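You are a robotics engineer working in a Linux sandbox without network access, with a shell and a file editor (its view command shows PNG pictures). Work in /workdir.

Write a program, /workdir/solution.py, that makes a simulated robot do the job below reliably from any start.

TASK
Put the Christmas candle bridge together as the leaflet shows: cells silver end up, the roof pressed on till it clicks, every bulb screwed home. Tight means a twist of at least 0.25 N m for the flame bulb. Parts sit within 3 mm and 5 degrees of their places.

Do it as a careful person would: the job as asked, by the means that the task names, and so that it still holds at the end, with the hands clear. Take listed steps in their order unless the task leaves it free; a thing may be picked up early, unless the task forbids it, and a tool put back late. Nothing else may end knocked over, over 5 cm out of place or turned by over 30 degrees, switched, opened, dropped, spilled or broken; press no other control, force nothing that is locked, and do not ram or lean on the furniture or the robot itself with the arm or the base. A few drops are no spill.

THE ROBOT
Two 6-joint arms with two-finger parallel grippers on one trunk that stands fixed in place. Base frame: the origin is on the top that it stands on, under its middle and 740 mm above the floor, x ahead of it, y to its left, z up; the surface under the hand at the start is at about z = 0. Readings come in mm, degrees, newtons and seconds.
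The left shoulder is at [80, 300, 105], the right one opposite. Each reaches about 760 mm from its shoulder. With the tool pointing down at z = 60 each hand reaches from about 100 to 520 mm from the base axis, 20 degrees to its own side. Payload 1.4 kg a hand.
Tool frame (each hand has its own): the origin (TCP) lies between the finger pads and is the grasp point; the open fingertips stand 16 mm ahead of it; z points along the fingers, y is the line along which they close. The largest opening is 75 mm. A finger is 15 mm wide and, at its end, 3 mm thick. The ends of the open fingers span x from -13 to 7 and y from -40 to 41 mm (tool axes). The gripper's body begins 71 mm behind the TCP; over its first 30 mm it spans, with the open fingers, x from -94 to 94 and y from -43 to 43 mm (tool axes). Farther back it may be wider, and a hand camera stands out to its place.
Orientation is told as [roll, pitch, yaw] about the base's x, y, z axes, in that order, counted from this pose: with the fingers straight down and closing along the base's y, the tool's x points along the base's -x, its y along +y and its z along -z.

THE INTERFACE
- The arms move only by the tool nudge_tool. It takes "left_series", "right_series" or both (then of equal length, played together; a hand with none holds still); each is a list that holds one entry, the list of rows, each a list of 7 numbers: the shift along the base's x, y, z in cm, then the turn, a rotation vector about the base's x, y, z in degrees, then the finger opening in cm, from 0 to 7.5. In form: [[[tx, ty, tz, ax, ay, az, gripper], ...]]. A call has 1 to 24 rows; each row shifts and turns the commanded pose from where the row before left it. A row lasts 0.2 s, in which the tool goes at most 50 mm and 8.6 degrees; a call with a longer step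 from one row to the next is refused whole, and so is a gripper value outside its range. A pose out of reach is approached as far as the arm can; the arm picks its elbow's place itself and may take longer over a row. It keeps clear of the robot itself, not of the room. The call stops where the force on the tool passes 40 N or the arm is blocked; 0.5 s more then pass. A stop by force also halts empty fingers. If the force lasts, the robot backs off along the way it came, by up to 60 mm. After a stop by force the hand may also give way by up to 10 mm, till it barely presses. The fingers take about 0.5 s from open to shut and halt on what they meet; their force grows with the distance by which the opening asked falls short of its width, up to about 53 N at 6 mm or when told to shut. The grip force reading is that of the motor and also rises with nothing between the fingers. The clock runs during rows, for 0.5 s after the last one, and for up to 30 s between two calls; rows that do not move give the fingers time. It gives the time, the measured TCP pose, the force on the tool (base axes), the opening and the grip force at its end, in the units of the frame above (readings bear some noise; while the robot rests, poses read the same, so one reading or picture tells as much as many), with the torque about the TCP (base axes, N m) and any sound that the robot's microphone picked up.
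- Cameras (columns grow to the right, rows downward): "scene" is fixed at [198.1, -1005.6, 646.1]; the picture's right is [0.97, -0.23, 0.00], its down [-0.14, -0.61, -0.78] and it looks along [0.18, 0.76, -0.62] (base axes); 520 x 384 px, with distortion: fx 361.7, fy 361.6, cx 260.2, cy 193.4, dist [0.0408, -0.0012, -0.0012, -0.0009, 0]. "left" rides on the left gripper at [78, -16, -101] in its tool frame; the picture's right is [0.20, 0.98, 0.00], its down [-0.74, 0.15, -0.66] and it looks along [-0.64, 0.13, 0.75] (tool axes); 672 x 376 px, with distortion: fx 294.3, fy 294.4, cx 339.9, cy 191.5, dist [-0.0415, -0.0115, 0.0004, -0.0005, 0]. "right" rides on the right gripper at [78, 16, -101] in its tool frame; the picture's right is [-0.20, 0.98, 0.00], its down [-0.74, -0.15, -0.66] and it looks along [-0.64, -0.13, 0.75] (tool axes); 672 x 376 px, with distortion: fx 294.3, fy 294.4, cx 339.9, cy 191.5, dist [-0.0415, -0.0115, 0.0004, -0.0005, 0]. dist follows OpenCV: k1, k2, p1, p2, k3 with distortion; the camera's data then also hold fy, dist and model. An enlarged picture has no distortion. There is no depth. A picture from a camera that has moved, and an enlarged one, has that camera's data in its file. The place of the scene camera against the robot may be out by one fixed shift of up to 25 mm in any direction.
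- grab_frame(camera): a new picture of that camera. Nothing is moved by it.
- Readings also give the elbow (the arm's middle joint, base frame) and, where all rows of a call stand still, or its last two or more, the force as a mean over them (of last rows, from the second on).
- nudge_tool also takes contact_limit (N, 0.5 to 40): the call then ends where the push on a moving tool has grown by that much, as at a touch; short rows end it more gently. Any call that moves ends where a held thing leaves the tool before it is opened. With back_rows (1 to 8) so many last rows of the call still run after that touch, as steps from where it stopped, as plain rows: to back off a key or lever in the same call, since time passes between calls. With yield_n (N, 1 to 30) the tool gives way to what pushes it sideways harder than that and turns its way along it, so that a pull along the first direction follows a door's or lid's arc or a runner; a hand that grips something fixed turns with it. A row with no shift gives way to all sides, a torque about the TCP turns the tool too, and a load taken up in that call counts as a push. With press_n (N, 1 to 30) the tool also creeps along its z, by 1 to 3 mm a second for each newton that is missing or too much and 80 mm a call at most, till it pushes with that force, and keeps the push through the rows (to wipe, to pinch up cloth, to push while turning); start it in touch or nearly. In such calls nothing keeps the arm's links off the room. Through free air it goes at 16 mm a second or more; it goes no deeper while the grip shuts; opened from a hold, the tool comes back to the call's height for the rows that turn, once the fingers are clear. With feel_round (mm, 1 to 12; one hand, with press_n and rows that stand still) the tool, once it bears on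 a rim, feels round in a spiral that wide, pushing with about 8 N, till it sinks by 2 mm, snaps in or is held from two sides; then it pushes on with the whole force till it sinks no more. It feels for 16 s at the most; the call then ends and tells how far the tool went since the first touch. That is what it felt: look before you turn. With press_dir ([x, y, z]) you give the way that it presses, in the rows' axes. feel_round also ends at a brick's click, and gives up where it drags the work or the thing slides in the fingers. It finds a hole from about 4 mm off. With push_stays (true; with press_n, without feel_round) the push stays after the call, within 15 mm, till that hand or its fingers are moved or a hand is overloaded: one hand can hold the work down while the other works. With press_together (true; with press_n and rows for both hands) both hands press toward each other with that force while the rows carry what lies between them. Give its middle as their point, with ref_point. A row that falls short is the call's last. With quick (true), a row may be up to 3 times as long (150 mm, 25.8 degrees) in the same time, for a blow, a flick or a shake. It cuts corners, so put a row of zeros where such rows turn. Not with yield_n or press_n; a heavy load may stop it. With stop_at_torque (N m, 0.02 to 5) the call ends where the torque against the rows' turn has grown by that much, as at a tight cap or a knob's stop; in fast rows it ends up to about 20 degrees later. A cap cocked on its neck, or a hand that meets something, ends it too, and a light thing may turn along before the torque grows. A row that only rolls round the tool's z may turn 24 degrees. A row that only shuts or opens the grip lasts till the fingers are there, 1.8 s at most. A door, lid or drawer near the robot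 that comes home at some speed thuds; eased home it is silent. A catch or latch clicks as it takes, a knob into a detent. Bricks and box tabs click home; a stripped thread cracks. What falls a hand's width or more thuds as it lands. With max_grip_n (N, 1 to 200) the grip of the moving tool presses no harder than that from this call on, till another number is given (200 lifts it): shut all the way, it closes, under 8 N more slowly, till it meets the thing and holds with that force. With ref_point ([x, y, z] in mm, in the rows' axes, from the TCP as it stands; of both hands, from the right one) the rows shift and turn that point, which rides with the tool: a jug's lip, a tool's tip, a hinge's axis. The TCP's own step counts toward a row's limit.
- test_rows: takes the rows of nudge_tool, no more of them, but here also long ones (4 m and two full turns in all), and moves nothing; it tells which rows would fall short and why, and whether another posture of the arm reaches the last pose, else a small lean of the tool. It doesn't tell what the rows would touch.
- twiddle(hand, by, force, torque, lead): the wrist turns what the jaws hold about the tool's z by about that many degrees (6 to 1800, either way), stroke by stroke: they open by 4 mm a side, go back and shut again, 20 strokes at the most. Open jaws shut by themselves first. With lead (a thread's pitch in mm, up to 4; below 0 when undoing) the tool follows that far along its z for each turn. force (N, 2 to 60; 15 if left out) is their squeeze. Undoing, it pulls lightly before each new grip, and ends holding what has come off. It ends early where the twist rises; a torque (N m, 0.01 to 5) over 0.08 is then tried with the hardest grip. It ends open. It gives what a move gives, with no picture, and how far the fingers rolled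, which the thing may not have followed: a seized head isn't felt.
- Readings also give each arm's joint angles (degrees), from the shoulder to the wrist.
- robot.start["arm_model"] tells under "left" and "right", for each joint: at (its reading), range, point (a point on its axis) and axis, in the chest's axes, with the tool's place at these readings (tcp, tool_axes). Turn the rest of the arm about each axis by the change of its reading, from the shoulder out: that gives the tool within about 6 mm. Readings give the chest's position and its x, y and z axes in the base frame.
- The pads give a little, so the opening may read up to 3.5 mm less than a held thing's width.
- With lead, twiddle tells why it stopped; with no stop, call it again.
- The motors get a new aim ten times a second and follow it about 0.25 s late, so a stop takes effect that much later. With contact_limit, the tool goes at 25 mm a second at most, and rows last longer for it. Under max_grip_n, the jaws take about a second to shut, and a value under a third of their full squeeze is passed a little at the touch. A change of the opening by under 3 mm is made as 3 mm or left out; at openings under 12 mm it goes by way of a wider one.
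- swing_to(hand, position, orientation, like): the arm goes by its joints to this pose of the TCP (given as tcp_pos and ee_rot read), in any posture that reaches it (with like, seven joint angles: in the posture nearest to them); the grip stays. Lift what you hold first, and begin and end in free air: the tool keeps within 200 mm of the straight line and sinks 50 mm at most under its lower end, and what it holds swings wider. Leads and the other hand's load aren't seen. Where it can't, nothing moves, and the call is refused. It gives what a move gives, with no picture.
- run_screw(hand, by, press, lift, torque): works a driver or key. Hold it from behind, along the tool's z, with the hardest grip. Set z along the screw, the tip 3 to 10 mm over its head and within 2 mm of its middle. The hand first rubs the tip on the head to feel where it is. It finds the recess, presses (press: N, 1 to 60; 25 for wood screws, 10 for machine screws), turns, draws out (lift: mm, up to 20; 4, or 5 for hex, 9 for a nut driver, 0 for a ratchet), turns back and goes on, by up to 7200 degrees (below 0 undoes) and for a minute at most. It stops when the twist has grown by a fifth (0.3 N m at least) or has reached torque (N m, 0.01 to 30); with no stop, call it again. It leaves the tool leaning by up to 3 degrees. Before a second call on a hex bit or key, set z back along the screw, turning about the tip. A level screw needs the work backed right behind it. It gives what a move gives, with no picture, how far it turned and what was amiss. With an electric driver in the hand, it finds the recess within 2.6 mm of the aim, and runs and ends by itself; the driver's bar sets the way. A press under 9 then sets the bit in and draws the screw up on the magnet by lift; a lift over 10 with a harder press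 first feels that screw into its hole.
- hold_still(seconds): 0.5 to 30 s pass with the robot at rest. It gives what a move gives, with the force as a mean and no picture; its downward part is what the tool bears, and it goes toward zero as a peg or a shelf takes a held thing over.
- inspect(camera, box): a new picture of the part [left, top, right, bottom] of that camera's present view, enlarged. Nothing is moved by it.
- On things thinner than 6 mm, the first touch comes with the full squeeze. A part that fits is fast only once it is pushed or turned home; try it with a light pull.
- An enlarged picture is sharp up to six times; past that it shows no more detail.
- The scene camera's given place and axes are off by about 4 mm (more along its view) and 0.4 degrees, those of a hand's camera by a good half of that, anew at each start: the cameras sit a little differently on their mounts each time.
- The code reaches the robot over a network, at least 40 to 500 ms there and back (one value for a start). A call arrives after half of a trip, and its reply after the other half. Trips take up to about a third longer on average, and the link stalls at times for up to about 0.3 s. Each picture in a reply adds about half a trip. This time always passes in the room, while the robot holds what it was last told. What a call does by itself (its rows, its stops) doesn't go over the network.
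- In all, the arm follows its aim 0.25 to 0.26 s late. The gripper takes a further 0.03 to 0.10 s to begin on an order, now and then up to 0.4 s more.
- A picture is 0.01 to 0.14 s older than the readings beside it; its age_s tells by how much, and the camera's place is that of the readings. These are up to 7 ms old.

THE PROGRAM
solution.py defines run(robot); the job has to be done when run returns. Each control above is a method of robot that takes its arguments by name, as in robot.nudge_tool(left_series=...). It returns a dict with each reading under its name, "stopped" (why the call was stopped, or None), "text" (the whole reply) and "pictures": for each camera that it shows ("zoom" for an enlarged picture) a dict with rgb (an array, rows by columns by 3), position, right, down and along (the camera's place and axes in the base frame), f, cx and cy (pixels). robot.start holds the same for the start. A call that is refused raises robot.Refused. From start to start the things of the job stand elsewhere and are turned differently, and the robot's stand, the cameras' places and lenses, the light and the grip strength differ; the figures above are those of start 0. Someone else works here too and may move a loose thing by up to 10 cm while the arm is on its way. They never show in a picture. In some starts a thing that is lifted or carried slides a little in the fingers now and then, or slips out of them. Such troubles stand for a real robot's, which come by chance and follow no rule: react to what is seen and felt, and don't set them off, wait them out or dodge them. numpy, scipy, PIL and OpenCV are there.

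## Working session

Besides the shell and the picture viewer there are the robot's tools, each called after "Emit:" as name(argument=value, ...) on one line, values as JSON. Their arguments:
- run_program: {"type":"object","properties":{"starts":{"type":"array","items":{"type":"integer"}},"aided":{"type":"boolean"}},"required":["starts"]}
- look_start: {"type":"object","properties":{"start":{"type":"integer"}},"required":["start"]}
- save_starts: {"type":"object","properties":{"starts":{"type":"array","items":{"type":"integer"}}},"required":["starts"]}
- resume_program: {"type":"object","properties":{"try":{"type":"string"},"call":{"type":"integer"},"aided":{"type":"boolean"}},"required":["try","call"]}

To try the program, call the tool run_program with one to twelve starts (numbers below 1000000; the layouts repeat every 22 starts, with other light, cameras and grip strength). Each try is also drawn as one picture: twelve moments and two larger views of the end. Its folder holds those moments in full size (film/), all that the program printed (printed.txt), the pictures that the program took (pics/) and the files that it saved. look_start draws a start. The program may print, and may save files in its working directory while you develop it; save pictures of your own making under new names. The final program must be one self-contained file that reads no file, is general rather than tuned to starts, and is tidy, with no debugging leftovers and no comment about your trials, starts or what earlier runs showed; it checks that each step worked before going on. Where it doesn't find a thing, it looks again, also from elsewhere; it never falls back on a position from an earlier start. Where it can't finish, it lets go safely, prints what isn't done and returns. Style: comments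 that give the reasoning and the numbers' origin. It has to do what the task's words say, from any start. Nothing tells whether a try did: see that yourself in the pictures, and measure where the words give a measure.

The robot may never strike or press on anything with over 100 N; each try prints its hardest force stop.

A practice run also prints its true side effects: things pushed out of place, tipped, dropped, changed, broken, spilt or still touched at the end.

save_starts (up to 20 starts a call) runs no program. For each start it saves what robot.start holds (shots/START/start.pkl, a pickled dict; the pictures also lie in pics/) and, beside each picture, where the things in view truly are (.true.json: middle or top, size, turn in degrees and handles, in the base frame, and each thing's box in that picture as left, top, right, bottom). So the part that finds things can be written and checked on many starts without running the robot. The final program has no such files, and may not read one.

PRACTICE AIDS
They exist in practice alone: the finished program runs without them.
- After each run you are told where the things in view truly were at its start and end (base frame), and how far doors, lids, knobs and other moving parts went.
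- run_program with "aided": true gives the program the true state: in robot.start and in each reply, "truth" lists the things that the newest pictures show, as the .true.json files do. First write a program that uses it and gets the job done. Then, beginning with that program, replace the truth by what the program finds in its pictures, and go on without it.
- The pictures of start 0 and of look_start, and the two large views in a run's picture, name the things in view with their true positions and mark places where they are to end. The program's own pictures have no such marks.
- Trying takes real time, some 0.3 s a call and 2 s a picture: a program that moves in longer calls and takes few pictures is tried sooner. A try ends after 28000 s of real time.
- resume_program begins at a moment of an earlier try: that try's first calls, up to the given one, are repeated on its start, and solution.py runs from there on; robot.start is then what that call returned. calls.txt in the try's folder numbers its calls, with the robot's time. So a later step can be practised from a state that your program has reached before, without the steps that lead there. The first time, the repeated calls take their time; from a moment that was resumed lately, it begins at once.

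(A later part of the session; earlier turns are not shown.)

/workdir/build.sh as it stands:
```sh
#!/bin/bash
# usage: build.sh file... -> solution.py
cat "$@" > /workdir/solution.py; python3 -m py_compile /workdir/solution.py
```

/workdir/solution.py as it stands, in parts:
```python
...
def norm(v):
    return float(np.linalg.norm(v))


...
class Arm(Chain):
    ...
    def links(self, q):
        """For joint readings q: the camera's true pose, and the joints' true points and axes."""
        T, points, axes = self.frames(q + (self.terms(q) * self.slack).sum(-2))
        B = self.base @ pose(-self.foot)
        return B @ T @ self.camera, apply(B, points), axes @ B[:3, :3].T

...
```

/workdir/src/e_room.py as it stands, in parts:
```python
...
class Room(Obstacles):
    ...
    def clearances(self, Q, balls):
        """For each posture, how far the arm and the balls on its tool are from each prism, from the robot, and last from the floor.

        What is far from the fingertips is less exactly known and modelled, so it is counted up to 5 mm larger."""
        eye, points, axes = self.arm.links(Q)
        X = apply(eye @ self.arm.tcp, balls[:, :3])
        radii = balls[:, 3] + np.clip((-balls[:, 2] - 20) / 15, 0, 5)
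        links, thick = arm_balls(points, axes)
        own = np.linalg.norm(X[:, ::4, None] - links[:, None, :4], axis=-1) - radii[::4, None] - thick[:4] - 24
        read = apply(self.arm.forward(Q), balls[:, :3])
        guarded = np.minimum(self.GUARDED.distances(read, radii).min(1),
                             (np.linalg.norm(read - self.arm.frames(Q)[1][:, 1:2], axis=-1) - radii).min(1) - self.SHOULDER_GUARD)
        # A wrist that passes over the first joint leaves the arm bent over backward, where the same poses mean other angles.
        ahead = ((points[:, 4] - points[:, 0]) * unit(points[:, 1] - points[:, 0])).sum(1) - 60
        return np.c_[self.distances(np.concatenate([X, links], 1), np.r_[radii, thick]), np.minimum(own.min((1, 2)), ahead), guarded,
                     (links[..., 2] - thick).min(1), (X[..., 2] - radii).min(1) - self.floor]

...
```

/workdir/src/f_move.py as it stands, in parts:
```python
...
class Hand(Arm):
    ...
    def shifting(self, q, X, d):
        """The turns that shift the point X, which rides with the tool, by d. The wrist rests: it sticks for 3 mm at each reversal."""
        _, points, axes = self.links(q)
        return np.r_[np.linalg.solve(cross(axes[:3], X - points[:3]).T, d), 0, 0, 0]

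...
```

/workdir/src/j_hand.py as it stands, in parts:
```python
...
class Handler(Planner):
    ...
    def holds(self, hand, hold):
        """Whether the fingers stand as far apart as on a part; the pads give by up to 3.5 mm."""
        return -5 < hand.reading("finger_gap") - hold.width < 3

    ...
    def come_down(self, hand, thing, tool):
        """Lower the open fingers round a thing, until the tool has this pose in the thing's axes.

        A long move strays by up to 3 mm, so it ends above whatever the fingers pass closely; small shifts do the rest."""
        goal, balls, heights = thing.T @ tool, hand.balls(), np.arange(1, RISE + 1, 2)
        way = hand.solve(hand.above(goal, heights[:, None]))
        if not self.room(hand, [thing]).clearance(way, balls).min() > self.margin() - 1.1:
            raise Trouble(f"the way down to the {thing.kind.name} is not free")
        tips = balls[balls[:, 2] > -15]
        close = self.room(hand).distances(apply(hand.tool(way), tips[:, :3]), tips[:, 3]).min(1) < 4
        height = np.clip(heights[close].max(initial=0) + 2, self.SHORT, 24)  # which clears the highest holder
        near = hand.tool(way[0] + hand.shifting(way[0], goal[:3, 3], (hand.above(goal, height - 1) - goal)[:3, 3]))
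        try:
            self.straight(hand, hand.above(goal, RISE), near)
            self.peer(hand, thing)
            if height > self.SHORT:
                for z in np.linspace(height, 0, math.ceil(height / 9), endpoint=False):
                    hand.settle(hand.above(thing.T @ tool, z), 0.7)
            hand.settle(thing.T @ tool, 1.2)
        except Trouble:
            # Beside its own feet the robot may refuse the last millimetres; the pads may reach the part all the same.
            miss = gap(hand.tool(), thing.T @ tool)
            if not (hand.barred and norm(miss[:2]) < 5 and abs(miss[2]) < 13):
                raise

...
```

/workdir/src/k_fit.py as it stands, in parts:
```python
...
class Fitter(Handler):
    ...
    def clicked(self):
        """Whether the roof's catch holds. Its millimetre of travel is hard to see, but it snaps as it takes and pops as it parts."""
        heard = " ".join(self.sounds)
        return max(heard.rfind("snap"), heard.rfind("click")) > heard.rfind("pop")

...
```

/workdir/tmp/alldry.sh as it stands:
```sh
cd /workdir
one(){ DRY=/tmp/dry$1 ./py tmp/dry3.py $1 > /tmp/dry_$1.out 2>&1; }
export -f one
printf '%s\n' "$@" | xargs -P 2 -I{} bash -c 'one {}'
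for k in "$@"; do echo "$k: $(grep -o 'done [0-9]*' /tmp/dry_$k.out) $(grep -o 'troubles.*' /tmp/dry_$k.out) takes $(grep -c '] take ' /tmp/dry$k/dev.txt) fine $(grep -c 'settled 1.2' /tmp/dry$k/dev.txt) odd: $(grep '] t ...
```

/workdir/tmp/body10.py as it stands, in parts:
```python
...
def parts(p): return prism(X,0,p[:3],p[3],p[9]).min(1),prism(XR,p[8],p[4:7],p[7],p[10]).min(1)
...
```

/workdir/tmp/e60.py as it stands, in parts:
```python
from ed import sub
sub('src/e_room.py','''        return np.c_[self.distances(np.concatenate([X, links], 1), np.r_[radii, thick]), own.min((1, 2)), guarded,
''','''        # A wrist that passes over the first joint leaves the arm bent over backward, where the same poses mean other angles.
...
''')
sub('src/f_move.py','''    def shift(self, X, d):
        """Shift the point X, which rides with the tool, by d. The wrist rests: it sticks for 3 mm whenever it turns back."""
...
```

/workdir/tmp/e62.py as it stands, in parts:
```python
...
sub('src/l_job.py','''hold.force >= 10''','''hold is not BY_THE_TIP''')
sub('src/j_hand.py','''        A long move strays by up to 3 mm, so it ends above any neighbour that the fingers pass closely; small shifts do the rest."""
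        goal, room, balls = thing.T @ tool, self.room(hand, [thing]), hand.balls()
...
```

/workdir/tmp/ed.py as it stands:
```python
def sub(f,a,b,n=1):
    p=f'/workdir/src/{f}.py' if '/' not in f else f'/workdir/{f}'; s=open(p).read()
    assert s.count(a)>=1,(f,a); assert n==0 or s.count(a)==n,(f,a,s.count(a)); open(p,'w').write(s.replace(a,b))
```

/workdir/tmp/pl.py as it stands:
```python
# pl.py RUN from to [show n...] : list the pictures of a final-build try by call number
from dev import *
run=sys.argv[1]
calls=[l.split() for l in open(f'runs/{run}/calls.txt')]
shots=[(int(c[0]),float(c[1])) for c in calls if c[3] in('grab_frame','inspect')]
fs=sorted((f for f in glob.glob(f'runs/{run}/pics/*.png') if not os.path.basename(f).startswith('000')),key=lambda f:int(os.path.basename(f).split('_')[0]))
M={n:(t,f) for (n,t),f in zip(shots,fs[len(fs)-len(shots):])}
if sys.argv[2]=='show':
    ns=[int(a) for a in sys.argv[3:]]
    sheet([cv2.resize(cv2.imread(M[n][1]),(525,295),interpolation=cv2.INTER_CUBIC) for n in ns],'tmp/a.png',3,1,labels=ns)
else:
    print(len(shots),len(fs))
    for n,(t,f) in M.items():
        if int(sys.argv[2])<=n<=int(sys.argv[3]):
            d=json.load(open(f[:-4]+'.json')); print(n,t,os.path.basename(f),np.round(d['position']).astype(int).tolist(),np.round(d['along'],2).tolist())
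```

```bash
cd /workdir && cat > tmp/e64.py <<'EOF'
from ed import sub
sub('src/e_room.py','''        own = np.linalg.norm(X[:, ::4, None] - links[:, None, :4], axis=-1) - radii[::4, None] - thick[:4] - 24
''','''        own = (np.linalg.norm(X[:, ::4, None] - links[:, None, :4], axis=-1) - radii[::4, None] - thick[:4] - 24).min((1, 2))
''')
sub('src/e_room.py','np.minimum(own.min((1, 2)), ahead)','np.minimum(own, ahead)')
sub('src/f_move.py','''"""The turns that shift the point X, which rides with the tool, by d. The wrist rests: it sticks for 3 mm at each reversal."""''','''"""The turns that shift the tool's point X by d. The wrist rests: it sticks for 3 mm whenever it turns back."""''')
sub('src/k_fit.py','''"""Whether the roof's catch holds. Its millimetre of travel is hard to see, but it snaps as it takes and pops as it parts."""''','''"""Whether the roof's catch holds. Its travel is too short to see, but it snaps as it takes and pops as it parts."""''')
sub('src/j_hand.py','''  # which clears the highest holder''','''  # 24 mm up, the fingers clear the highest holder''')
EOF
PYTHONPATH=tmp python3 tmp/e64.py; ./build.sh src/[a-z]_*.py src/z_run.txt; awk 'length>132{print FNR": "length}' solution.py; mkdir -p old/v047; cp -r src solution.py old/v047/; md5sum solution.py; wc -l solution.py; bash tmp/alldry.sh 3 19
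```

```text
d0ce1d4f68fedd9b8e1f5696ac659373  solution.py
2598 solution.py
3: done 18 troubles 0 calls 399 t 1 cpu 35 takes 22 fine 1 odd: bulb:20.6@18.0  
19: done 18 troubles 0 calls 399 t 1 cpu 44 takes 23 fine 1 odd: bulb:20.6@18.0  
```

Emit:
run_program(starts=[328,325,319,309], aided=false)

```text
start 328: the program ran to its end; ended at 2206 s after 1605 calls; force stops 0; side effects: none; picture: runs/047_start328/film.png
truly, at the start (base frame, mm): drip dish middle [135.0, 219.0, 6.0], turned 105.0 degrees; candle sleeve middle [13.0, -134.0, 31.0], turned -47.0 degrees; drip dish middle [208.0, -275.0, 6.0], turned -172.0 degrees; drip dish middle [138.0, -125.0, 6.0], turned -125.0 degrees; candle sleeve middle [15.0, 105.0, 31.0], turned 41.0 degrees; drip dish middle [311.0, 178.0, 6.0], turned -83.0 degrees; candle sleeve middle [107.0, -42.0, 31.0], turned 69.0 degrees; drip dish middle [320.0, -300.0, 6.0], turned 130.0 degrees; candle sleeve middle [105.0, -189.0, 31.0], turned 59.0 degrees; green cell middle [163.0, -347.0, 25.0], turned 126.0 degrees; green cell middle [386.0, -492.0, 25.0], turned 109.0 degrees; flame bulb middle [700.0, -601.0, 10.0], turned -162.0 degrees; flame bulb middle [538.0, -408.0, 10.0], turned 147.0 degrees; flame bulb middle [355.0, -339.0, 10.0], turned -61.0 degrees; flame bulb middle [725.0, -402.0, 10.0], turned 152.0 degrees; flame bulb middle [638.0, -363.0, 10.0], turned 134.0 degrees
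truly, at the end (base frame, mm): drip dish middle [435.0, -205.0, 94.0], turned -80.0 degrees; candle sleeve middle [537.0, -306.0, 74.0], turned -129.0 degrees; drip dish middle [333.0, -102.0, 46.0], turned -58.0 degrees; candle sleeve middle [384.0, -153.0, 98.0], turned -23.0 degrees; drip dish middle [537.0, -306.0, 46.0], turned 51.0 degrees; candle sleeve middle [333.0, -103.0, 74.0], turned -151.0 degrees; drip dish middle [485.0, -255.0, 70.0], turned -147.0 degrees; candle sleeve middle [485.0, -255.0, 98.0], turned -44.0 degrees; drip dish middle [384.0, -154.0, 70.0], turned 98.0 degrees; candle sleeve middle [435.0, -204.0, 122.0], turned 78.0 degrees; flame bulb middle [384.0, -153.0, 148.0], turned -102.0 degrees; flame bulb middle [333.0, -102.0, 124.0], turned 77.0 degrees; flame bulb middle [536.0, -306.0, 124.0], turned 15.0 degrees; flame bulb middle [485.0, -255.0, 148.0], turned -169.0 degrees; flame bulb middle [434.0, -204.0, 172.0], turned -21.0 degrees; cottage roof middle [385.0, -254.0, 67.0], turned -45.0 degrees
bulb 2: no bulb can be reached
bulb 4: no bulb can be reached
bulb 4: no bulb can be reached
bulb 4: the bulb does not go in
bulb 3: the way down to the bulb is not free
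bulb 3: no bulb can be reached
bulb 3: no bulb can be reached
bulb 3: no bulb can be reached
The candle bridge is put together.

start 325: the program ran to its end; ended at 1872 s after 1222 calls; force stops 0; side effects: none; picture: runs/047_start325/film.png
truly, at the start (base frame, mm): drip dish middle [140.0, 239.0, 6.0], turned 38.0 degrees; candle sleeve middle [108.0, 203.0, 31.0], turned -1.0 degrees; drip dish middle [267.0, 250.0, 6.0], turned 63.0 degrees; candle sleeve middle [268.0, -21.0, 31.0], turned 130.0 degrees; drip dish middle [246.0, -205.0, 6.0], turned 41.0 degrees; candle sleeve middle [78.0, -28.0, 10.0], turned -106.0 degrees; drip dish middle [122.0, 49.0, 6.0], turned 117.0 degrees; candle sleeve middle [475.0, 90.0, 31.0], turned -50.0 degrees; drip dish middle [252.0, -86.0, 6.0], turned 134.0 degrees; candle sleeve middle [338.0, 135.0, 31.0], turned 65.0 degrees; green cell middle [514.0, -192.0, 25.0], turned -143.0 degrees; green cell middle [248.0, -333.0, 30.0], turned -109.0 degrees; flame bulb middle [290.0, -651.0, 10.0], turned 64.0 degrees; flame bulb middle [363.0, -670.0, 10.0], turned -69.0 degrees; flame bulb middle [354.0, -489.0, 10.0], turned 89.0 degrees; flame bulb middle [191.0, -413.0, 10.0], turned -8.0 degrees
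truly, at the end (base frame, mm): drip dish middle [410.0, -204.0, 94.0], turned 9.0 degrees; candle sleeve middle [411.0, -204.0, 122.0], turned -139.0 degrees; drip dish middle [410.0, -276.0, 70.0], turned -129.0 degrees; drip dish middle [408.0, -348.0, 46.0], turned -63.0 degrees; candle sleeve middle [409.0, -277.0, 98.0], turned -109.0 degrees; flame bulb middle [410.0, -276.0, 148.0], turned -32.0 degrees; flame bulb middle [412.0, -132.0, 148.0], turned 24.0 degrees; flame bulb middle [411.0, -204.0, 172.0], turned 96.0 degrees; cottage roof middle [341.0, -204.0, 67.0], turned -90.0 degrees; bulb holder middle [398.0, -577.0, 9.0], turned -87.0 degrees; cell holder middle [258.0, -314.0, 11.0], turned -105.0 degrees
The candle bridge is put together.

start 319: the program ran to its end; ended at 2861 s after 1869 calls; force stops 0; side effects: none; picture: runs/047_start319/film.png
truly, at the start (base frame, mm): drip dish middle [343.0, 276.0, 6.0], turned -79.0 degrees; candle sleeve middle [378.0, -64.0, 43.0], turned 112.0 degrees; drip dish middle [284.0, 147.0, 6.0], turned 67.0 degrees; candle sleeve middle [486.0, -186.0, 31.0], turned -71.0 degrees; drip dish middle [251.0, -122.0, 6.0], turned 66.0 degrees; candle sleeve middle [436.0, 2.0, 31.0], turned 140.0 degrees; drip dish middle [183.0, -42.0, 6.0], turned 158.0 degrees; candle sleeve middle [265.0, 77.0, 43.0], turned -100.0 degrees; drip dish middle [261.0, 61.0, 6.0], turned 123.0 degrees; candle sleeve middle [276.0, -63.0, 31.0], turned 27.0 degrees; green cell middle [255.0, -785.0, 25.0], turned 177.0 degrees; flame bulb middle [347.0, -687.0, 10.0], turned 155.0 degrees; flame bulb middle [435.0, -547.0, 10.0], turned 133.0 degrees; flame bulb middle [264.0, -720.0, 10.0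], turned 9.0 degrees; flame bulb middle [263.0, -606.0, 10.0], turned 112.0 degrees; flame bulb middle [409.0, -588.0, 10.0], turned 117.0 degrees
truly, at the end (base frame, mm): drip dish middle [412.0, -227.0, 70.0], turned 179.0 degrees; candle sleeve middle [413.0, -227.0, 98.0], turned 121.0 degrees; drip dish middle [413.0, -155.0, 46.0], turned 40.0 degrees; candle sleeve middle [413.0, -298.0, 122.0], turned -155.0 degrees; drip dish middle [412.0, -442.0, 46.0], turned 46.0 degrees; candle sleeve middle [412.0, -371.0, 98.0], turned 88.0 degrees; drip dish middle [412.0, -371.0, 70.0], turned -13.0 degrees; candle sleeve middle [412.0, -443.0, 74.0], turned -140.0 degrees; drip dish middle [413.0, -299.0, 94.0], turned -35.0 degrees; candle sleeve middle [412.0, -155.0, 74.0], turned 54.0 degrees; green cell middle [381.0, -298.0, 25.0], turned 0.0 degrees; flame bulb middle [412.0, -227.0, 148.0], turned 100.0 degrees; flame bulb middle [412.0, -371.0, 148.0], turned 81.0 degrees; flame bulb middle [412.0, -155.0, 124.0], turned -10.0 degrees; flame bulb middle [412.0, -443.0, 124.0], turned -34.0 degrees; flame bulb middle [412.0, -299.0, 172.0], turned 169.0 degrees
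the roof: the roof does not go in
dish 4: the dish does not sit in the fingers as it should
bulb 4: the bulb does not go in
bulb 4: the bulb does not go in
bulb 4: the bulb does not go in
bulb 3: the bulb is not where it was
bulb 3: the bulb is not where it was
The candle bridge is put together.

start 309: the program ran to its end; ended at 2322 s after 1520 calls; force stops 0; side effects: none; picture: runs/047_start309/film.png
truly, at the start (base frame, mm): drip dish middle [255.0, 120.0, 6.0], turned -81.0 degrees; candle sleeve middle [360.0, -95.0, 22.0], turned -127.0 degrees; drip dish middle [131.0, 151.0, 6.0], turned -84.0 degrees; candle sleeve middle [359.0, 220.0, 31.0], turned -7.0 degrees; drip dish middle [579.0, -99.0, 6.0], turned 53.0 degrees; candle sleeve middle [315.0, 115.0, 31.0], turned -70.0 degrees; drip dish middle [556.0, -3.0, 6.0], turned -81.0 degrees; candle sleeve middle [259.0, 19.0, 31.0], turned 122.0 degrees; drip dish middle [187.0, 81.0, 6.0], turned -23.0 degrees; candle sleeve middle [244.0, 106.0, 43.0], turned 8.0 degrees; green cell middle [167.0, -486.0, 30.0], turned -96.0 degrees; flame bulb middle [433.0, -703.0, 10.0], turned -25.0 degrees; flame bulb middle [390.0, -809.0, 10.0], turned 150.0 degrees; flame bulb middle [426.0, -615.0, 10.0], turned -91.0 degrees; flame bulb middle [236.0, -715.0, 10.0], turned 36.0 degrees; flame bulb middle [285.0, -697.0, 10.0], turned -86.0 degrees
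truly, at the end (base frame, mm): drip dish middle [413.0, -299.0, 94.0], turned -80.0 degrees; candle sleeve middle [413.0, -299.0, 122.0], turned 26.0 degrees; drip dish middle [414.0, -155.0, 46.0], turned -20.0 degrees; candle sleeve middle [414.0, -371.0, 98.0], turned -127.0 degrees; drip dish middle [414.0, -371.0, 70.0], turned 80.0 degrees; candle sleeve middle [413.0, -227.0, 98.0], turned -118.0 degrees; drip dish middle [413.0, -228.0, 70.0], turned -158.0 degrees; candle sleeve middle [413.0, -155.0, 74.0], turned 92.0 degrees; drip dish middle [415.0, -443.0, 46.0], turned 140.0 degrees; candle sleeve middle [414.0, -444.0, 74.0], turned -72.0 degrees; green cell middle [343.0, -283.0, 43.0], turned -78.0 degrees; green cell middle [343.0, -316.0, 43.0], turned 31.0 degrees; flame bulb middle [414.0, -299.0, 172.0], turned 11.0 degrees; flame bulb middle [413.0, -155.0, 124.0], turned 37.0 degrees; flame bulb middle [413.0, -227.0, 148.0], turned -95.0 degrees; flame bulb middle [414.0, -443.0, 124.0], turned -37.0 degrees
cell 2: the cell has left the fingers
cell 2: the cell does not go in
sleeve 1: the sleeve does not go in
The candle bridge is put together.
```

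```bash
cd /workdir && md5sum solution.py && cat tmp/chk.py && ./py tmp/chk.py 047
```

```text
d0ce1d4f68fedd9b8e1f5696ac659373  solution.py
# chk.py RUNPREFIX : per try, the last close view of the first episodes at the cottage, and the clearest late scene view
from dev import *
ims=[]; labels=[]
for d in sorted(glob.glob(f'runs/{sys.argv[1]}*')):
    fs=sorted((f for f in glob.glob(d+'/pics/*.png') if not os.path.basename(f).startswith('000')),key=lambda f:int(os.path.basename(f).split('_')[0]))
    if len(fs)<100: continue
    def share(f,fn):
        b,g,r=np.moveaxis(cv2.resize(cv2.imread(f),(168,94),interpolation=cv2.INTER_AREA).astype(float)+4,-1,0); return fn(r,g,b).mean()
    red=lambda r,g,b:np.maximum(g,b)<0.6*r
    early=[f for f in fs[:len(fs)//3] if 'zoom' in f]; at=[share(f,red)>0.1 for f in early]
    ends=[i for i in range(3,len(early)-1) if all(at[i-3:i+1]) and not at[i+1]]
    pick=[early[i] for i in ends[:3]]
    ims+=[cv2.resize(cv2.imread(f),(480,270)) for f in pick]; labels+=[d[9:]+' '+os.path.basename(f)[:-4] for f in pick]
    best=None
    for f in sorted(glob.glob(d+'/film/*.png'))[-3:]:
        im=cv2.imread(f); b,g,r=np.moveaxis(im.astype(float)+4,-1,0)
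        m=cv2.dilate(cv2.erode(red(r,g,b).astype(np.uint8),np.ones((3,3),np.uint8)),np.ones((5,5),np.uint8)); n,_,st,ce=cv2.connectedComponentsWithStats(m); k=1+st[1:,4].argmax()
        if best is None or st[k,4]>0.8*best[0]: best=(st[k,4],f,im,ce[k])
    _,f,im,(u,v)=best
    ims.append(cv2.resize(cv2.getRectSubPix(im,(im.shape[1]*2//5,im.shape[1]*9//40),(u,v-12)),(480,270),interpolation=cv2.INTER_CUBIC)); labels.append(os.path.basename(f))
sheet(ims,'tmp/a.png',4,1,labels=labels)
```

View /workdir/tmp/a.png

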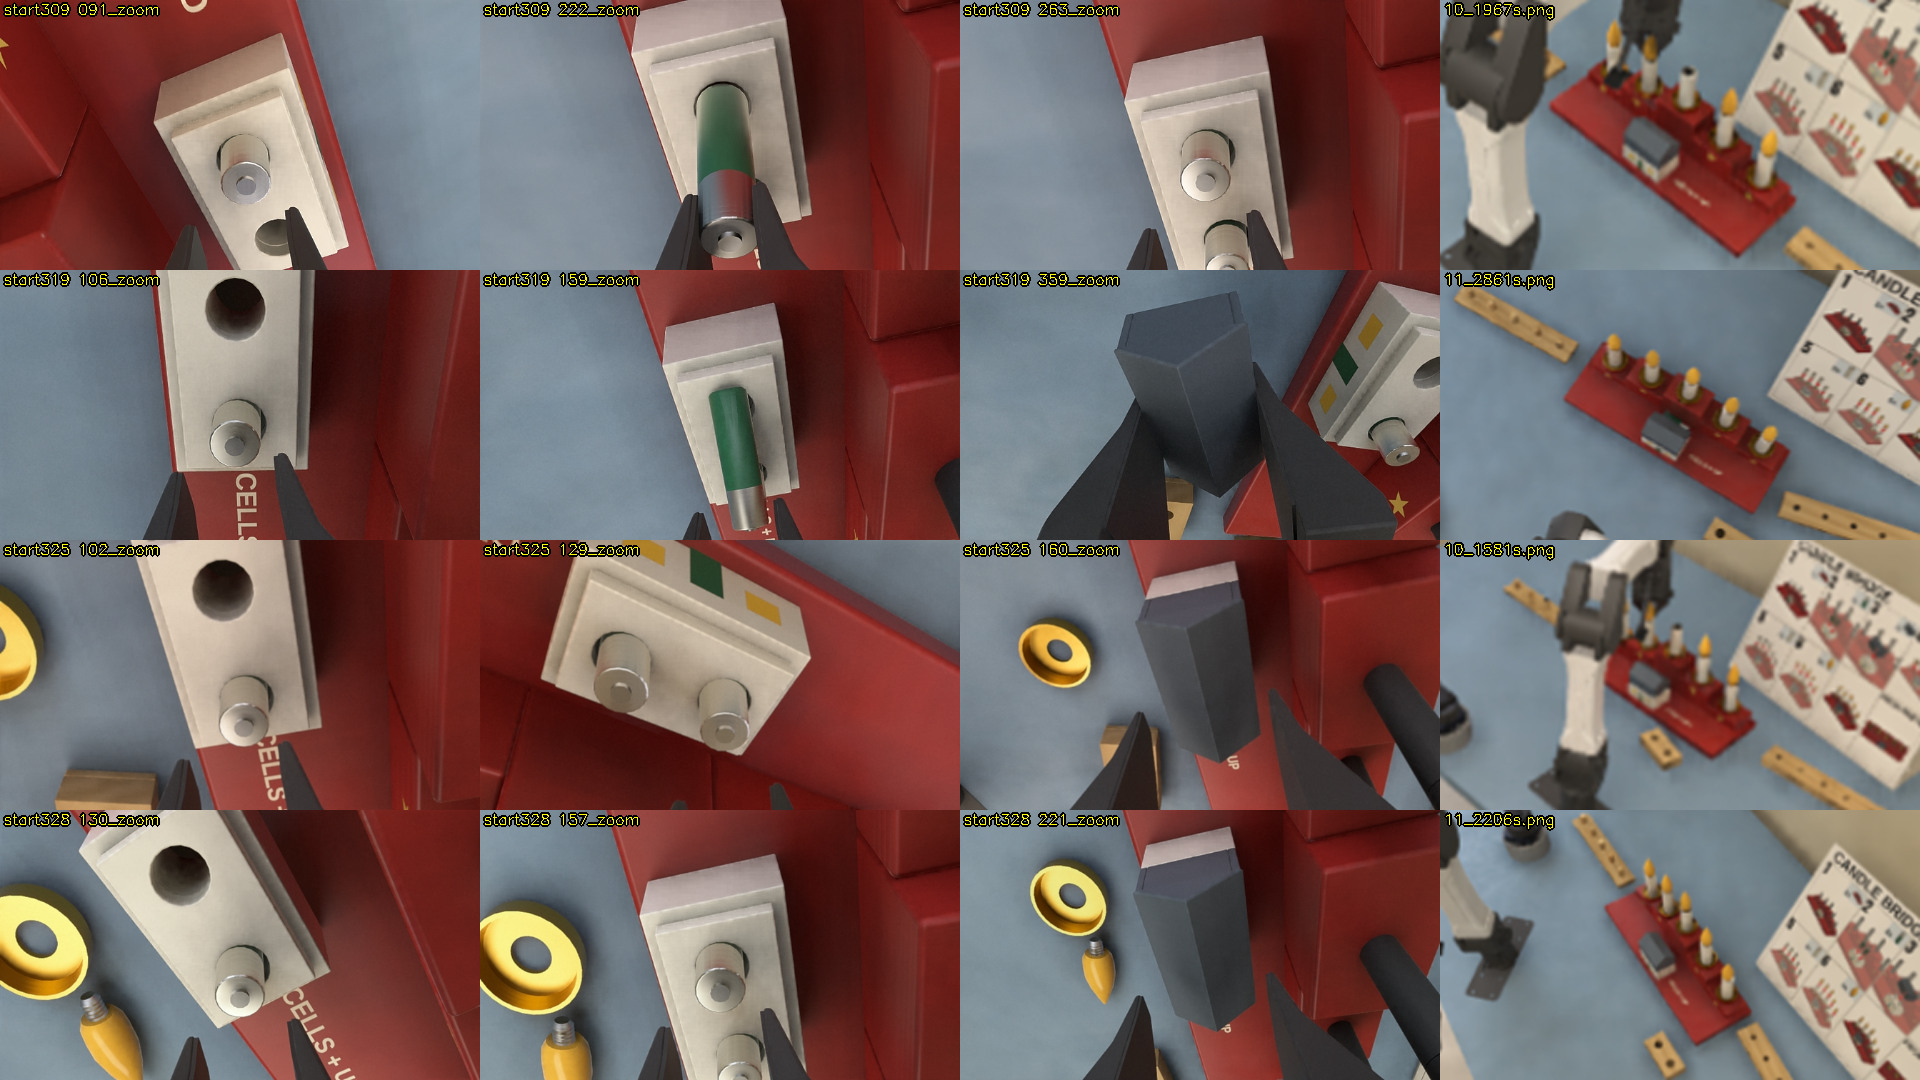

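```bash
cd /workdir && ./py tmp/pl.py 047_start319 95 215 | awk '{print $1,$2,$3}' | tr -d '[],' | sed 's/.png//' | paste - - - - ; sed -n '100,200p' runs/047_start319/calls.txt | awk '{printf "%s:%s ", $1,substr($4,1,1)}'
```

```text
697 697 	95 196.9 119_right	96 197.7 120_zoom	98 199.5 122_zoom
100 201.5 124_zoom	102 203.3 126_zoom	104 205.1 128_zoom	106 206.9 130_zoom
110 214.2 135_zoom	112 218.4 137_zoom	115 223.1 141_zoom	118 227.2 144_zoom
121 231.3 147_zoom	124 235.1 151_zoom	125 235.4 152_right	126 236.1 153_zoom
130 241.3 157_zoom	131 241.7 158_right	132 242.3 159_zoom	134 246.5 162_right
136 250.3 164_right	138 254.2 166_right	140 258.6 168_right	142 261.5 171_right
144 265.8 173_right	146 269.6 175_right	149 276.8 179_right	151 280.1 181_right
154 287.4 184_right	156 291.0 187_right	159 299.4 190_right	162 307.5 194_right
165 315.5 197_right	166 315.9 198_zoom	168 317.9 200_zoom	172 323.3 204_zoom
174 328.1 207_right	175 328.6 208_zoom	177 330.5 210_zoom	179 332.8 212_zoom
181 334.5 214_zoom	183 336.7 216_zoom	185 338.9 218_zoom	187 340.9 220_zoom
189 342.7 222_zoom	191 344.6 224_zoom	193 346.9 227_zoom	195 349.0 229_zoom
197 351.0 231_zoom	199 353.0 233_zoom	201 354.7 235_zoom	203 356.5 237_zoom
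205 358.2 239_zoom	207 360.0 241_zoom	209 362.2 243_zoom	211 364.4 245_zoom
213 366.3 248_zoom	215 368.1 250_zoom		
100:i 101:n 102:i 103:n 104:i 105:n 106:i 107:n 108:n 109:n 110:i 111:n 112:i 113:n 114:n 115:i 116:n 117:n 118:i 119:n 120:n 121:i 122:n 123:n 124:i 125:g 126:i 127:n 128:n 129:n 130:i 131:g 132:i 133:n 134:g 135:n 136:g 137:n 138:g 139:n 140:g 141:n 142:g 143:n 144:g 145:n 146:g 147:n 148:n 149:g 150:n 151:g 152:n 153:n 154:g 155:n 156:g 157:n 158:n 159:g 160:n 161:n 162:g 163:n 164:n 165:g 166:i 167:n 168:i 169:n 170:n 171:n 172:i 173:n 174:g 175:i 176:n 177:i 178:n 179:i 180:n 181:i 182:n 183:i 184:n 185:i 186:n 187:i 188:n 189:i 190:n 191:i 192:n 193:i 194:n 195:i 196:n 197:i 198:n 199:i 200:n 
```

```bash
cd /workdir && ls src && wc -l src/* && ./py tmp/pl.py 047_start319 90 135
```

```text
a_base.py
b_track.py
c_things.py
d_belief.py
e_room.py
f_move.py
g_scene.py
h_crew.py
i_plan.py
j_hand.py
k_fit.py
l_job.py
z_run.txt
   195 src/a_base.py
   377 src/b_track.py
   120 src/c_things.py
   143 src/d_belief.py
   154 src/e_room.py
   223 src/f_move.py
   282 src/g_scene.py
   243 src/h_crew.py
   247 src/i_plan.py
   192 src/j_hand.py
   258 src/k_fit.py
   152 src/l_job.py
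    12 src/z_run.txt
  2598 total
697 697
93 191.2 116_zoom.png [154, -727, 154] [0.76, -0.55, -0.35]
95 196.9 119_right.png [346, -183, 208] [-0.06, -0.79, -0.61]
96 197.7 120_zoom.png [346, -183, 208] [-0.06, -0.79, -0.61]
98 199.5 122_zoom.png [344, -186, 205] [-0.04, -0.79, -0.62]
100 201.5 124_zoom.png [344, -185, 202] [-0.04, -0.79, -0.62]
102 203.3 126_zoom.png [343, -183, 201] [-0.04, -0.79, -0.62]
104 205.1 128_zoom.png [344, -184, 201] [-0.04, -0.79, -0.62]
106 206.9 130_zoom.png [343, -185, 201] [-0.04, -0.79, -0.62]
110 214.2 135_zoom.png [345, -186, 189] [-0.06, -0.79, -0.61]
112 218.4 137_zoom.png [345, -186, 189] [-0.06, -0.79, -0.61]
115 223.1 141_zoom.png [345, -187, 185] [-0.06, -0.8, -0.6]
118 227.2 144_zoom.png [345, -190, 179] [-0.06, -0.81, -0.58]
121 231.3 147_zoom.png [346, -197, 158] [-0.06, -0.85, -0.52]
124 235.1 151_zoom.png [343, -198, 150] [-0.06, -0.85, -0.52]
125 235.4 152_right.png [343, -198, 150] [-0.06, -0.85, -0.52]
126 236.1 153_zoom.png [343, -198, 150] [-0.06, -0.85, -0.52]
130 241.3 157_zoom.png [346, -186, 201] [-0.06, -0.79, -0.61]
131 241.7 158_right.png [346, -186, 201] [-0.06, -0.79, -0.61]
132 242.3 159_zoom.png [346, -186, 201] [-0.06, -0.79, -0.61]
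134 246.5 162_right.png [188, -25, 291] [0.57, -0.21, -0.79]
```

```bash
cd /workdir && cat src/k_fit.py
```

```text
# ---------------------------------------------------------------- fitting a part to the bridge

class Fitter(Handler):
    """Parts have 0.7 mm of play and a move scatters by half of that, so each is lined up by sight and set down softly."""
    HOVER = 3.5
    TIGHT = 0.4  # N m: the 0.25 asked for, and what the reading may be off by

    def __init__(self, robot):
        super().__init__(robot)
        self.parts = {}  # for each goal, the thing that has been left on or in its seat

    def offset(self, hand, goal):
        """The held part's pose in the axes of its place."""
        return inv(self.bridge.T @ goal.place) @ self.where(hand.load)

    def engaged(self, hand, goal):
        """Whether the held part is some way onto or into its seat."""
        x, y, z = self.offset(hand, goal)[:3, 3]
        return math.hypot(x, y) < 5 and z < goal.depth - 2.8

    def clicked(self):
        """Whether the roof's catch holds. Its travel is too short to see, but it snaps as it takes and pops as it parts."""
        heard = " ".join(self.sounds)
        return max(heard.rfind("snap"), heard.rfind("click")) > heard.rfind("pop")

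    def jolt(self):
        """The bridge stands loose, so a touch may have moved it a little."""
        self.belief.loosen(self.bridge, spread((0.7, 0.7, 0), (0, 0, 0.2)))

    def view(self, hand, X, size):
        """An enlarged picture round the points X, fitted to the bridge, so that the arm's errors drop out of what it shows."""
        seen = True
        for again in (False, True):
            pic = self.enlarged(hand, X, size)
            H, S = self.belief.seen_from(hand, self.bridge)
            fit = self.fit(pic, self.bridge, S)
            if fit.hits >= 10 and fit.share >= 0.55:
                self.belief.absorb(H, S, gap(self.bridge.T, fit.T), fit.info)
                pic.T = hand.eye()
                return pic
            if fit.total < 60:  # too little of it shows to tell
                break
            if not again:
                self.belief.loosen(self.bridge, spread((4, 4, 0), (0, 0, 1)))
                seen = self.bridge in self.look(hand)
        if not seen:
            raise Trouble("the bridge is not where it was")
        return pic

    def sight(self, hand, goal, may_hide=False):
        """Measure the held part and its seat in one picture. Unless the seat may hide it, the part has to be found."""
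        thing = hand.load
        self.check_load(hand)
        X = [apply(self.bridge.T @ goal.place, goal.depth * EZ), apply(self.where(thing), thing.kind.centre)]
        if not self.watch(hand, self.view(hand, X, thing.kind.radius + 2)) and not may_hide:
            raise Trouble(f"the {thing.kind.name} has shifted in the fingers")

    def approach(self, hand, goal):
        """Bring the part over its seat; if it has slid in the fingers on the way, the hand takes another posture."""
        thing = hand.load
        for _ in range(3):
            grip = thing.grip
            cost, tools = self.fitting(hand, thing.hold, goal, inv(grip)[None])
            if not cost.min() < 40:
                break
            self.go(hand, hand.solve(shifted(tools[0, cost[0].argmin()], goal.rise * EZ)))
            self.check_load(hand)
            bridge = self.bridge.T
            self.look(hand)
            self.sight(hand, goal)
            slid, pushed = gap(grip, thing.grip), gap(bridge, self.bridge.T)
            if norm(slid[:3]) < 3 and norm(slid[3:]) < 4 * DEG and norm(pushed[:3]) < 8:
                return
        raise Trouble(f"the {thing.kind.name} cannot be fitted as it is held")

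    def line_up(self, hand, goal, bias):
        """Bring the part just above its seat: upright, and so that the shoulder's turn lands it within half a millimetre.

        It is taken to be `bias` away from where it looks to be. Returns its pose."""
        for k in range(9):
            T = shifted(self.where(hand.load), bias)
            mouth = self.bridge.T @ goal.place @ pose(goal.depth * EZ)
            period = math.pi if goal.kind is ROOF else 1e-6
            mouth = mouth @ pose(R=rot(EZ * period * round(yaw_of(inv(mouth) @ T) / period)))
            height = T[2, 3] - mouth[2, 3]
            landing, hover = gap(hand.swing(T, -height)[1], mouth), hand.swing(mouth, self.HOVER)[1]
            upright = norm(landing[3:]) < (1.8 + 0.3 * k) * DEG
            if k == 8 or upright and norm(landing[:2]) < 0.45 + 0.05 * k and 0.5 < height < 2 * self.HOVER:
                return T
            if not upright or norm(gap(T, hover)[:3]) > 10:
                self.straight(hand, hand.swing(mouth, self.SHORT + 1)[1] @ inv(T) @ hand.tool())
            else:
                hand.shift(T[:3, 3], gap(T, hover)[:3])
            self.sight(hand, goal)

    def lower(self, hand, goal, T):
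        """Swing the part down from its pose T until it is 4 mm past the seat's mouth, or the hand feels it stand on something.

        Returns how far down it was told to go, and whether it stands."""
        free, told = max(hand.reading("ft_force")[2], 0), 0.0
        for drop in (T[2, 3] - apply(self.bridge.T @ goal.place, goal.depth * EZ)[2] + 2.5, 2.5, 2.5):
            hand.turn_joints(hand.swing(T, -drop)[0])
            told, stands = told + drop, hand.reading("ft_force")[2] > free + 4
            if stands or self.offset(hand, goal)[2, 3] < goal.depth - 4:
                break
        self.jolt()
        if stands or goal.kind not in (CELL, SLEEVE):  # these two sit firmly in the fingers; the others may have tipped unfelt
            self.sight(hand, goal, may_hide=goal.kind is not BULB)
        return told, stands

    def push(self, hand, goal, force):
        left = self.offset(hand, goal)[2, 3]
        hand.press(force, int(np.clip(3.5 * left / force + 4, 4, 24)))
        self.jolt()
        self.sight(hand, goal, may_hide=True)

    def thread(self, hand, goal):
        """Bring the held part to its seat, and onto or into it. If it lands on the rim, it is tried again a little to one side."""
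        thing = hand.load
        self.approach(hand, goal)
        # A picture tells least about how far away a part is, so the tries differ mostly in that. Once it has stood on the rim,
        # its true height is known, and with it how far it is off along the line of sight. Blur makes wide parts look farther.
        errors = [-0.5 * (goal.kind in (DISH, SLEEVE))]
        for away, aside in ((0, 0), (0, 0), (0, 0), (0.8, 0), (-0.8, 0), (0, 0.6), (0, -0.6), (1.6, 0), (-1.6, 0)):
            ray = self.where(thing)[:3, 3] - hand.eye()[:3, 3]
            ahead, slope = unit(ray * (1, 1, 0)), -ray[2] / norm(ray[:2])
            bias = (np.median(errors[-3:]) + away) * ahead + aside * cross(EZ, ahead)
            told, stands = self.lower(hand, goal, self.line_up(hand, goal, bias))
            if self.engaged(hand, goal) and goal.depth < 10:
                return
            if self.engaged(hand, goal):
                self.push(hand, goal, 8)
                x, y, z = self.offset(hand, goal)[:3, 3]
                if math.hypot(x, y) > 10:
                    raise Trouble(f"the {thing.kind.name} has gone down beside its place")
                if z < goal.depth - 7:
                    return
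                self.lift(hand, 14)
            else:
                T = self.offset(hand, goal)
                if stands and slope > 0.4 and goal.kind in (CELL, DISH, SLEEVE):
                    height = T[2, 3] + 7.5 * angle(T[:3, 2], EZ) + 0.3 - goal.depth  # of the edge that it stands on
                    errors.append(np.clip(height / slope, -3, 3))
                hand.turn_joints(hand.swing(self.where(thing), told + 2)[0])  # friction takes 2 mm at the turn
            self.sight(hand, goal)
        raise Trouble(f"the {thing.kind.name} does not go in")

    def push_home(self, hand, goal):
        """Push ever harder, up to what the firmest push fit takes, until the part is down or, for the roof, has clicked."""
        hardest = 0
        for force in (8, 14) + (20, 25, 30) * (goal.kind in (CELL, ROOF)):
            if self.clicked() if goal.kind is ROOF else self.offset(hand, goal)[2, 3] < 1.8:
                break
            if force > 10:
                hand.set_opening(0, 2.2 * force)
            self.push(hand, goal, force)
            hardest = force
        if hardest > 10:
            hand.press(2)  # or the hand would sink as it opens

    def examine(self, hand, goal, heights):
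        """Look for a part on or in the seat, near these heights over its place. Returns its pose in the place's axes, or None."""
        kind, seat = goal.kind, self.bridge.T @ goal.place
        pic = self.view(hand, apply(seat, kind.centre + np.outer([min(heights), max(heights)], EZ)), kind.radius + 14)
        things, self.things = self.things, [t for t in self.things if t is not self.parts[goal]]
        found, best = None, 0.55
        for height in heights:
            guess = Thing(kind, self.bridge.T @ goal.place @ pose(height * EZ))
            fit = self.fit(pic, guess, spread((0.7, 0.7, 2.5), (3, 3, 1)), pieces=kind.on_bridge)
            T = inv(self.bridge.T @ goal.place) @ fit.T
            if kind is SLEEVE:  # a bare post has much the outline of a sleeve, but it is black
                there = norm(T[:2, 3]) < 2.5 and self.colours(pic, guess, fit.T, "light")[0] > 0.7
            else:
                there = norm(T[:2, 3]) < 5 and (fit.hits >= 40 and fit.share > 0.8 or self.colours(pic, guess, fit.T)[0] > 0.5)
            if there and fit.hits >= 20 and fit.share > best:
                found, best = T, fit.share + 0.1
        self.things = things
        return found

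    def let_go(self, hand, goal):
        """Leave the part at its seat, and see how it sits there: in its place, a bulb ready to be turned, or still loose.

        Before it is given up as gone, it is sought all along the seat and from other sides."""
        thing, height = hand.load, np.clip(self.offset(hand, goal)[2, 3], 0, goal.depth)
        self.parts[goal], thing.place, thing.holder, hand.load = thing, shifted(goal.place, height * EZ), None, None
        heights, found = [height] if goal.kind is BULB or height < 3 else [0, height], None
        hand.set_opening(min(thing.hold.width + 8, 75))
        self.lift(hand)
        for k in range(4):
            with contextlib.suppress(Trouble):
                if k > 1:
                    self.look_at(hand, apply(self.where(thing), goal.kind.centre))
                found = self.examine(hand, goal, np.arange(0, goal.depth + 3, 4.5) if k else heights)
            if found is not None:
                break
        if found is None:
            self.forget(self.parts.pop(goal))
        elif found[2, 3] < (6.5 if goal.kind is BULB else 2.6) and angle(found[:3, 2], EZ) < (10 if goal.kind is BULB else 5) * DEG:
            thing.place = shifted(goal.place, found[2, 3] * EZ * (goal.kind is BULB))
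        else:
            self.set_free(thing, self.bridge.T @ goal.place @ found, 1.5, 2)

    def seated(self, goal):
        return goal in self.parts and self.parts[goal].place is not None

    def screw(self, goal):
        """Turn a bulb that stands in its socket until it is tight.

        The torque is limited by the grip: the pads slip on the glass at about 0.017 N m for each newton."""
        bulb, rise = self.parts[goal], 22.0
        hand, row, column, stroke = self.strokes(bulb, rise)

        def around(turn=0.0):
            T = self.where(bulb)
            return turned(SCREWING.tools(T)[row, column], -EZ * turn, T[:3, 3])

        def gauge():
            self.jolt()
            found = self.examine(hand, goal, [(inv(goal.place) @ bulb.place)[2, 3]])
            if found is not None:
                bulb.place = shifted(goal.place, found[2, 3] * EZ)
            return (inv(goal.place) @ bulb.place)[2, 3]

        self.use(hand)
        hand.opening = 42
        self.go(hand, hand.solve(shifted(around(), rise * EZ)))
        self.look(hand)
        height = gauge()
        self.straight(hand, around())
        force, running, turned_by = SCREWING.force, [0.05], 0.0
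        while turned_by < 5 * 2 * math.pi:
            parts = 1 if height > 1.5 else math.ceil(stroke / (50 * DEG))  # near home it is felt more often
            hand.settle(around(), 1.4)
            hand.set_opening(0, force)
            if not self.holds(hand, SCREWING):
                raise Trouble("the fingers did not close on the bulb")
            axis, torques = apply(hand.tool() @ inv(SCREWING.grips[row]), 0 * EZ), []
            hand.lean_on(6)  # this makes the thread take, and holds the loose bridge down against the twist
            # The joints' friction is in the reading too; the free turns tell how much of it.
            while len(torques) < parts and sum(t > 0.15 for t in torques) < 2 and max(torques, default=0) <= self.TIGHT:
                torques.append(hand.twist(axis, -stroke / parts) - np.median(running))
            running += [t + np.median(running) for t in torques if t < 0.15]
            turn = stroke * len(torques) / parts
            turned_by += turn
            hand.lean_on(-6)
            hand.set_opening(SCREWING.width + 10)
            height = gauge()
            if max(torques) > self.TIGHT:
                if height > 2.6:
                    raise Trouble("the bulb jams before it is home")
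                hand.set_opening(42, rows=1)
                self.lift(hand)
                return
            force += 9 * (sum(t > 0.15 for t in torques) > 1)
            self.straight(hand, *(around(turn * s) for s in np.linspace(1, 0, 16)[1:]))
        raise Trouble("the bulb does not come tight")
```

```bash
cd /workdir && ./py tmp/pl.py 047_start319 show 106 110 112 115 118 121 124 126 130 && sed -n 95,135p runs/047_start319/calls.txt | cut -c1-260
```

```text
95 196.9 s grab_frame
96 197.7 s inspect
97 199.3 s nudge_tool
98 199.5 s inspect
99 201.2 s nudge_tool
100 201.5 s inspect
101 203.0 s nudge_tool
102 203.3 s inspect
103 204.9 s nudge_tool
104 205.1 s inspect
105 206.7 s nudge_tool
106 206.9 s inspect
107 208.7 s nudge_tool
108 210.1 s nudge_tool
109 214.0 s nudge_tool
110 214.2 s inspect
111 218.2 s nudge_tool
112 218.4 s inspect
113 220.0 s nudge_tool
114 222.8 s nudge_tool
115 223.1 s inspect
116 224.6 s nudge_tool
117 227.0 s nudge_tool
118 227.2 s inspect
119 228.8 s nudge_tool
120 231.0 s nudge_tool
121 231.3 s inspect
122 232.8 s nudge_tool
123 234.8 s nudge_tool
124 235.1 s inspect
125 235.4 s grab_frame
126 236.1 s inspect
127 237.8 s nudge_tool
128 239.3 s nudge_tool
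129 241.1 s nudge_tool
130 241.3 s inspect
131 241.7 s grab_frame
132 242.3 s inspect
133 246.3 s nudge_tool
134 246.5 s grab_frame
135 249.9 s nudge_tool
```

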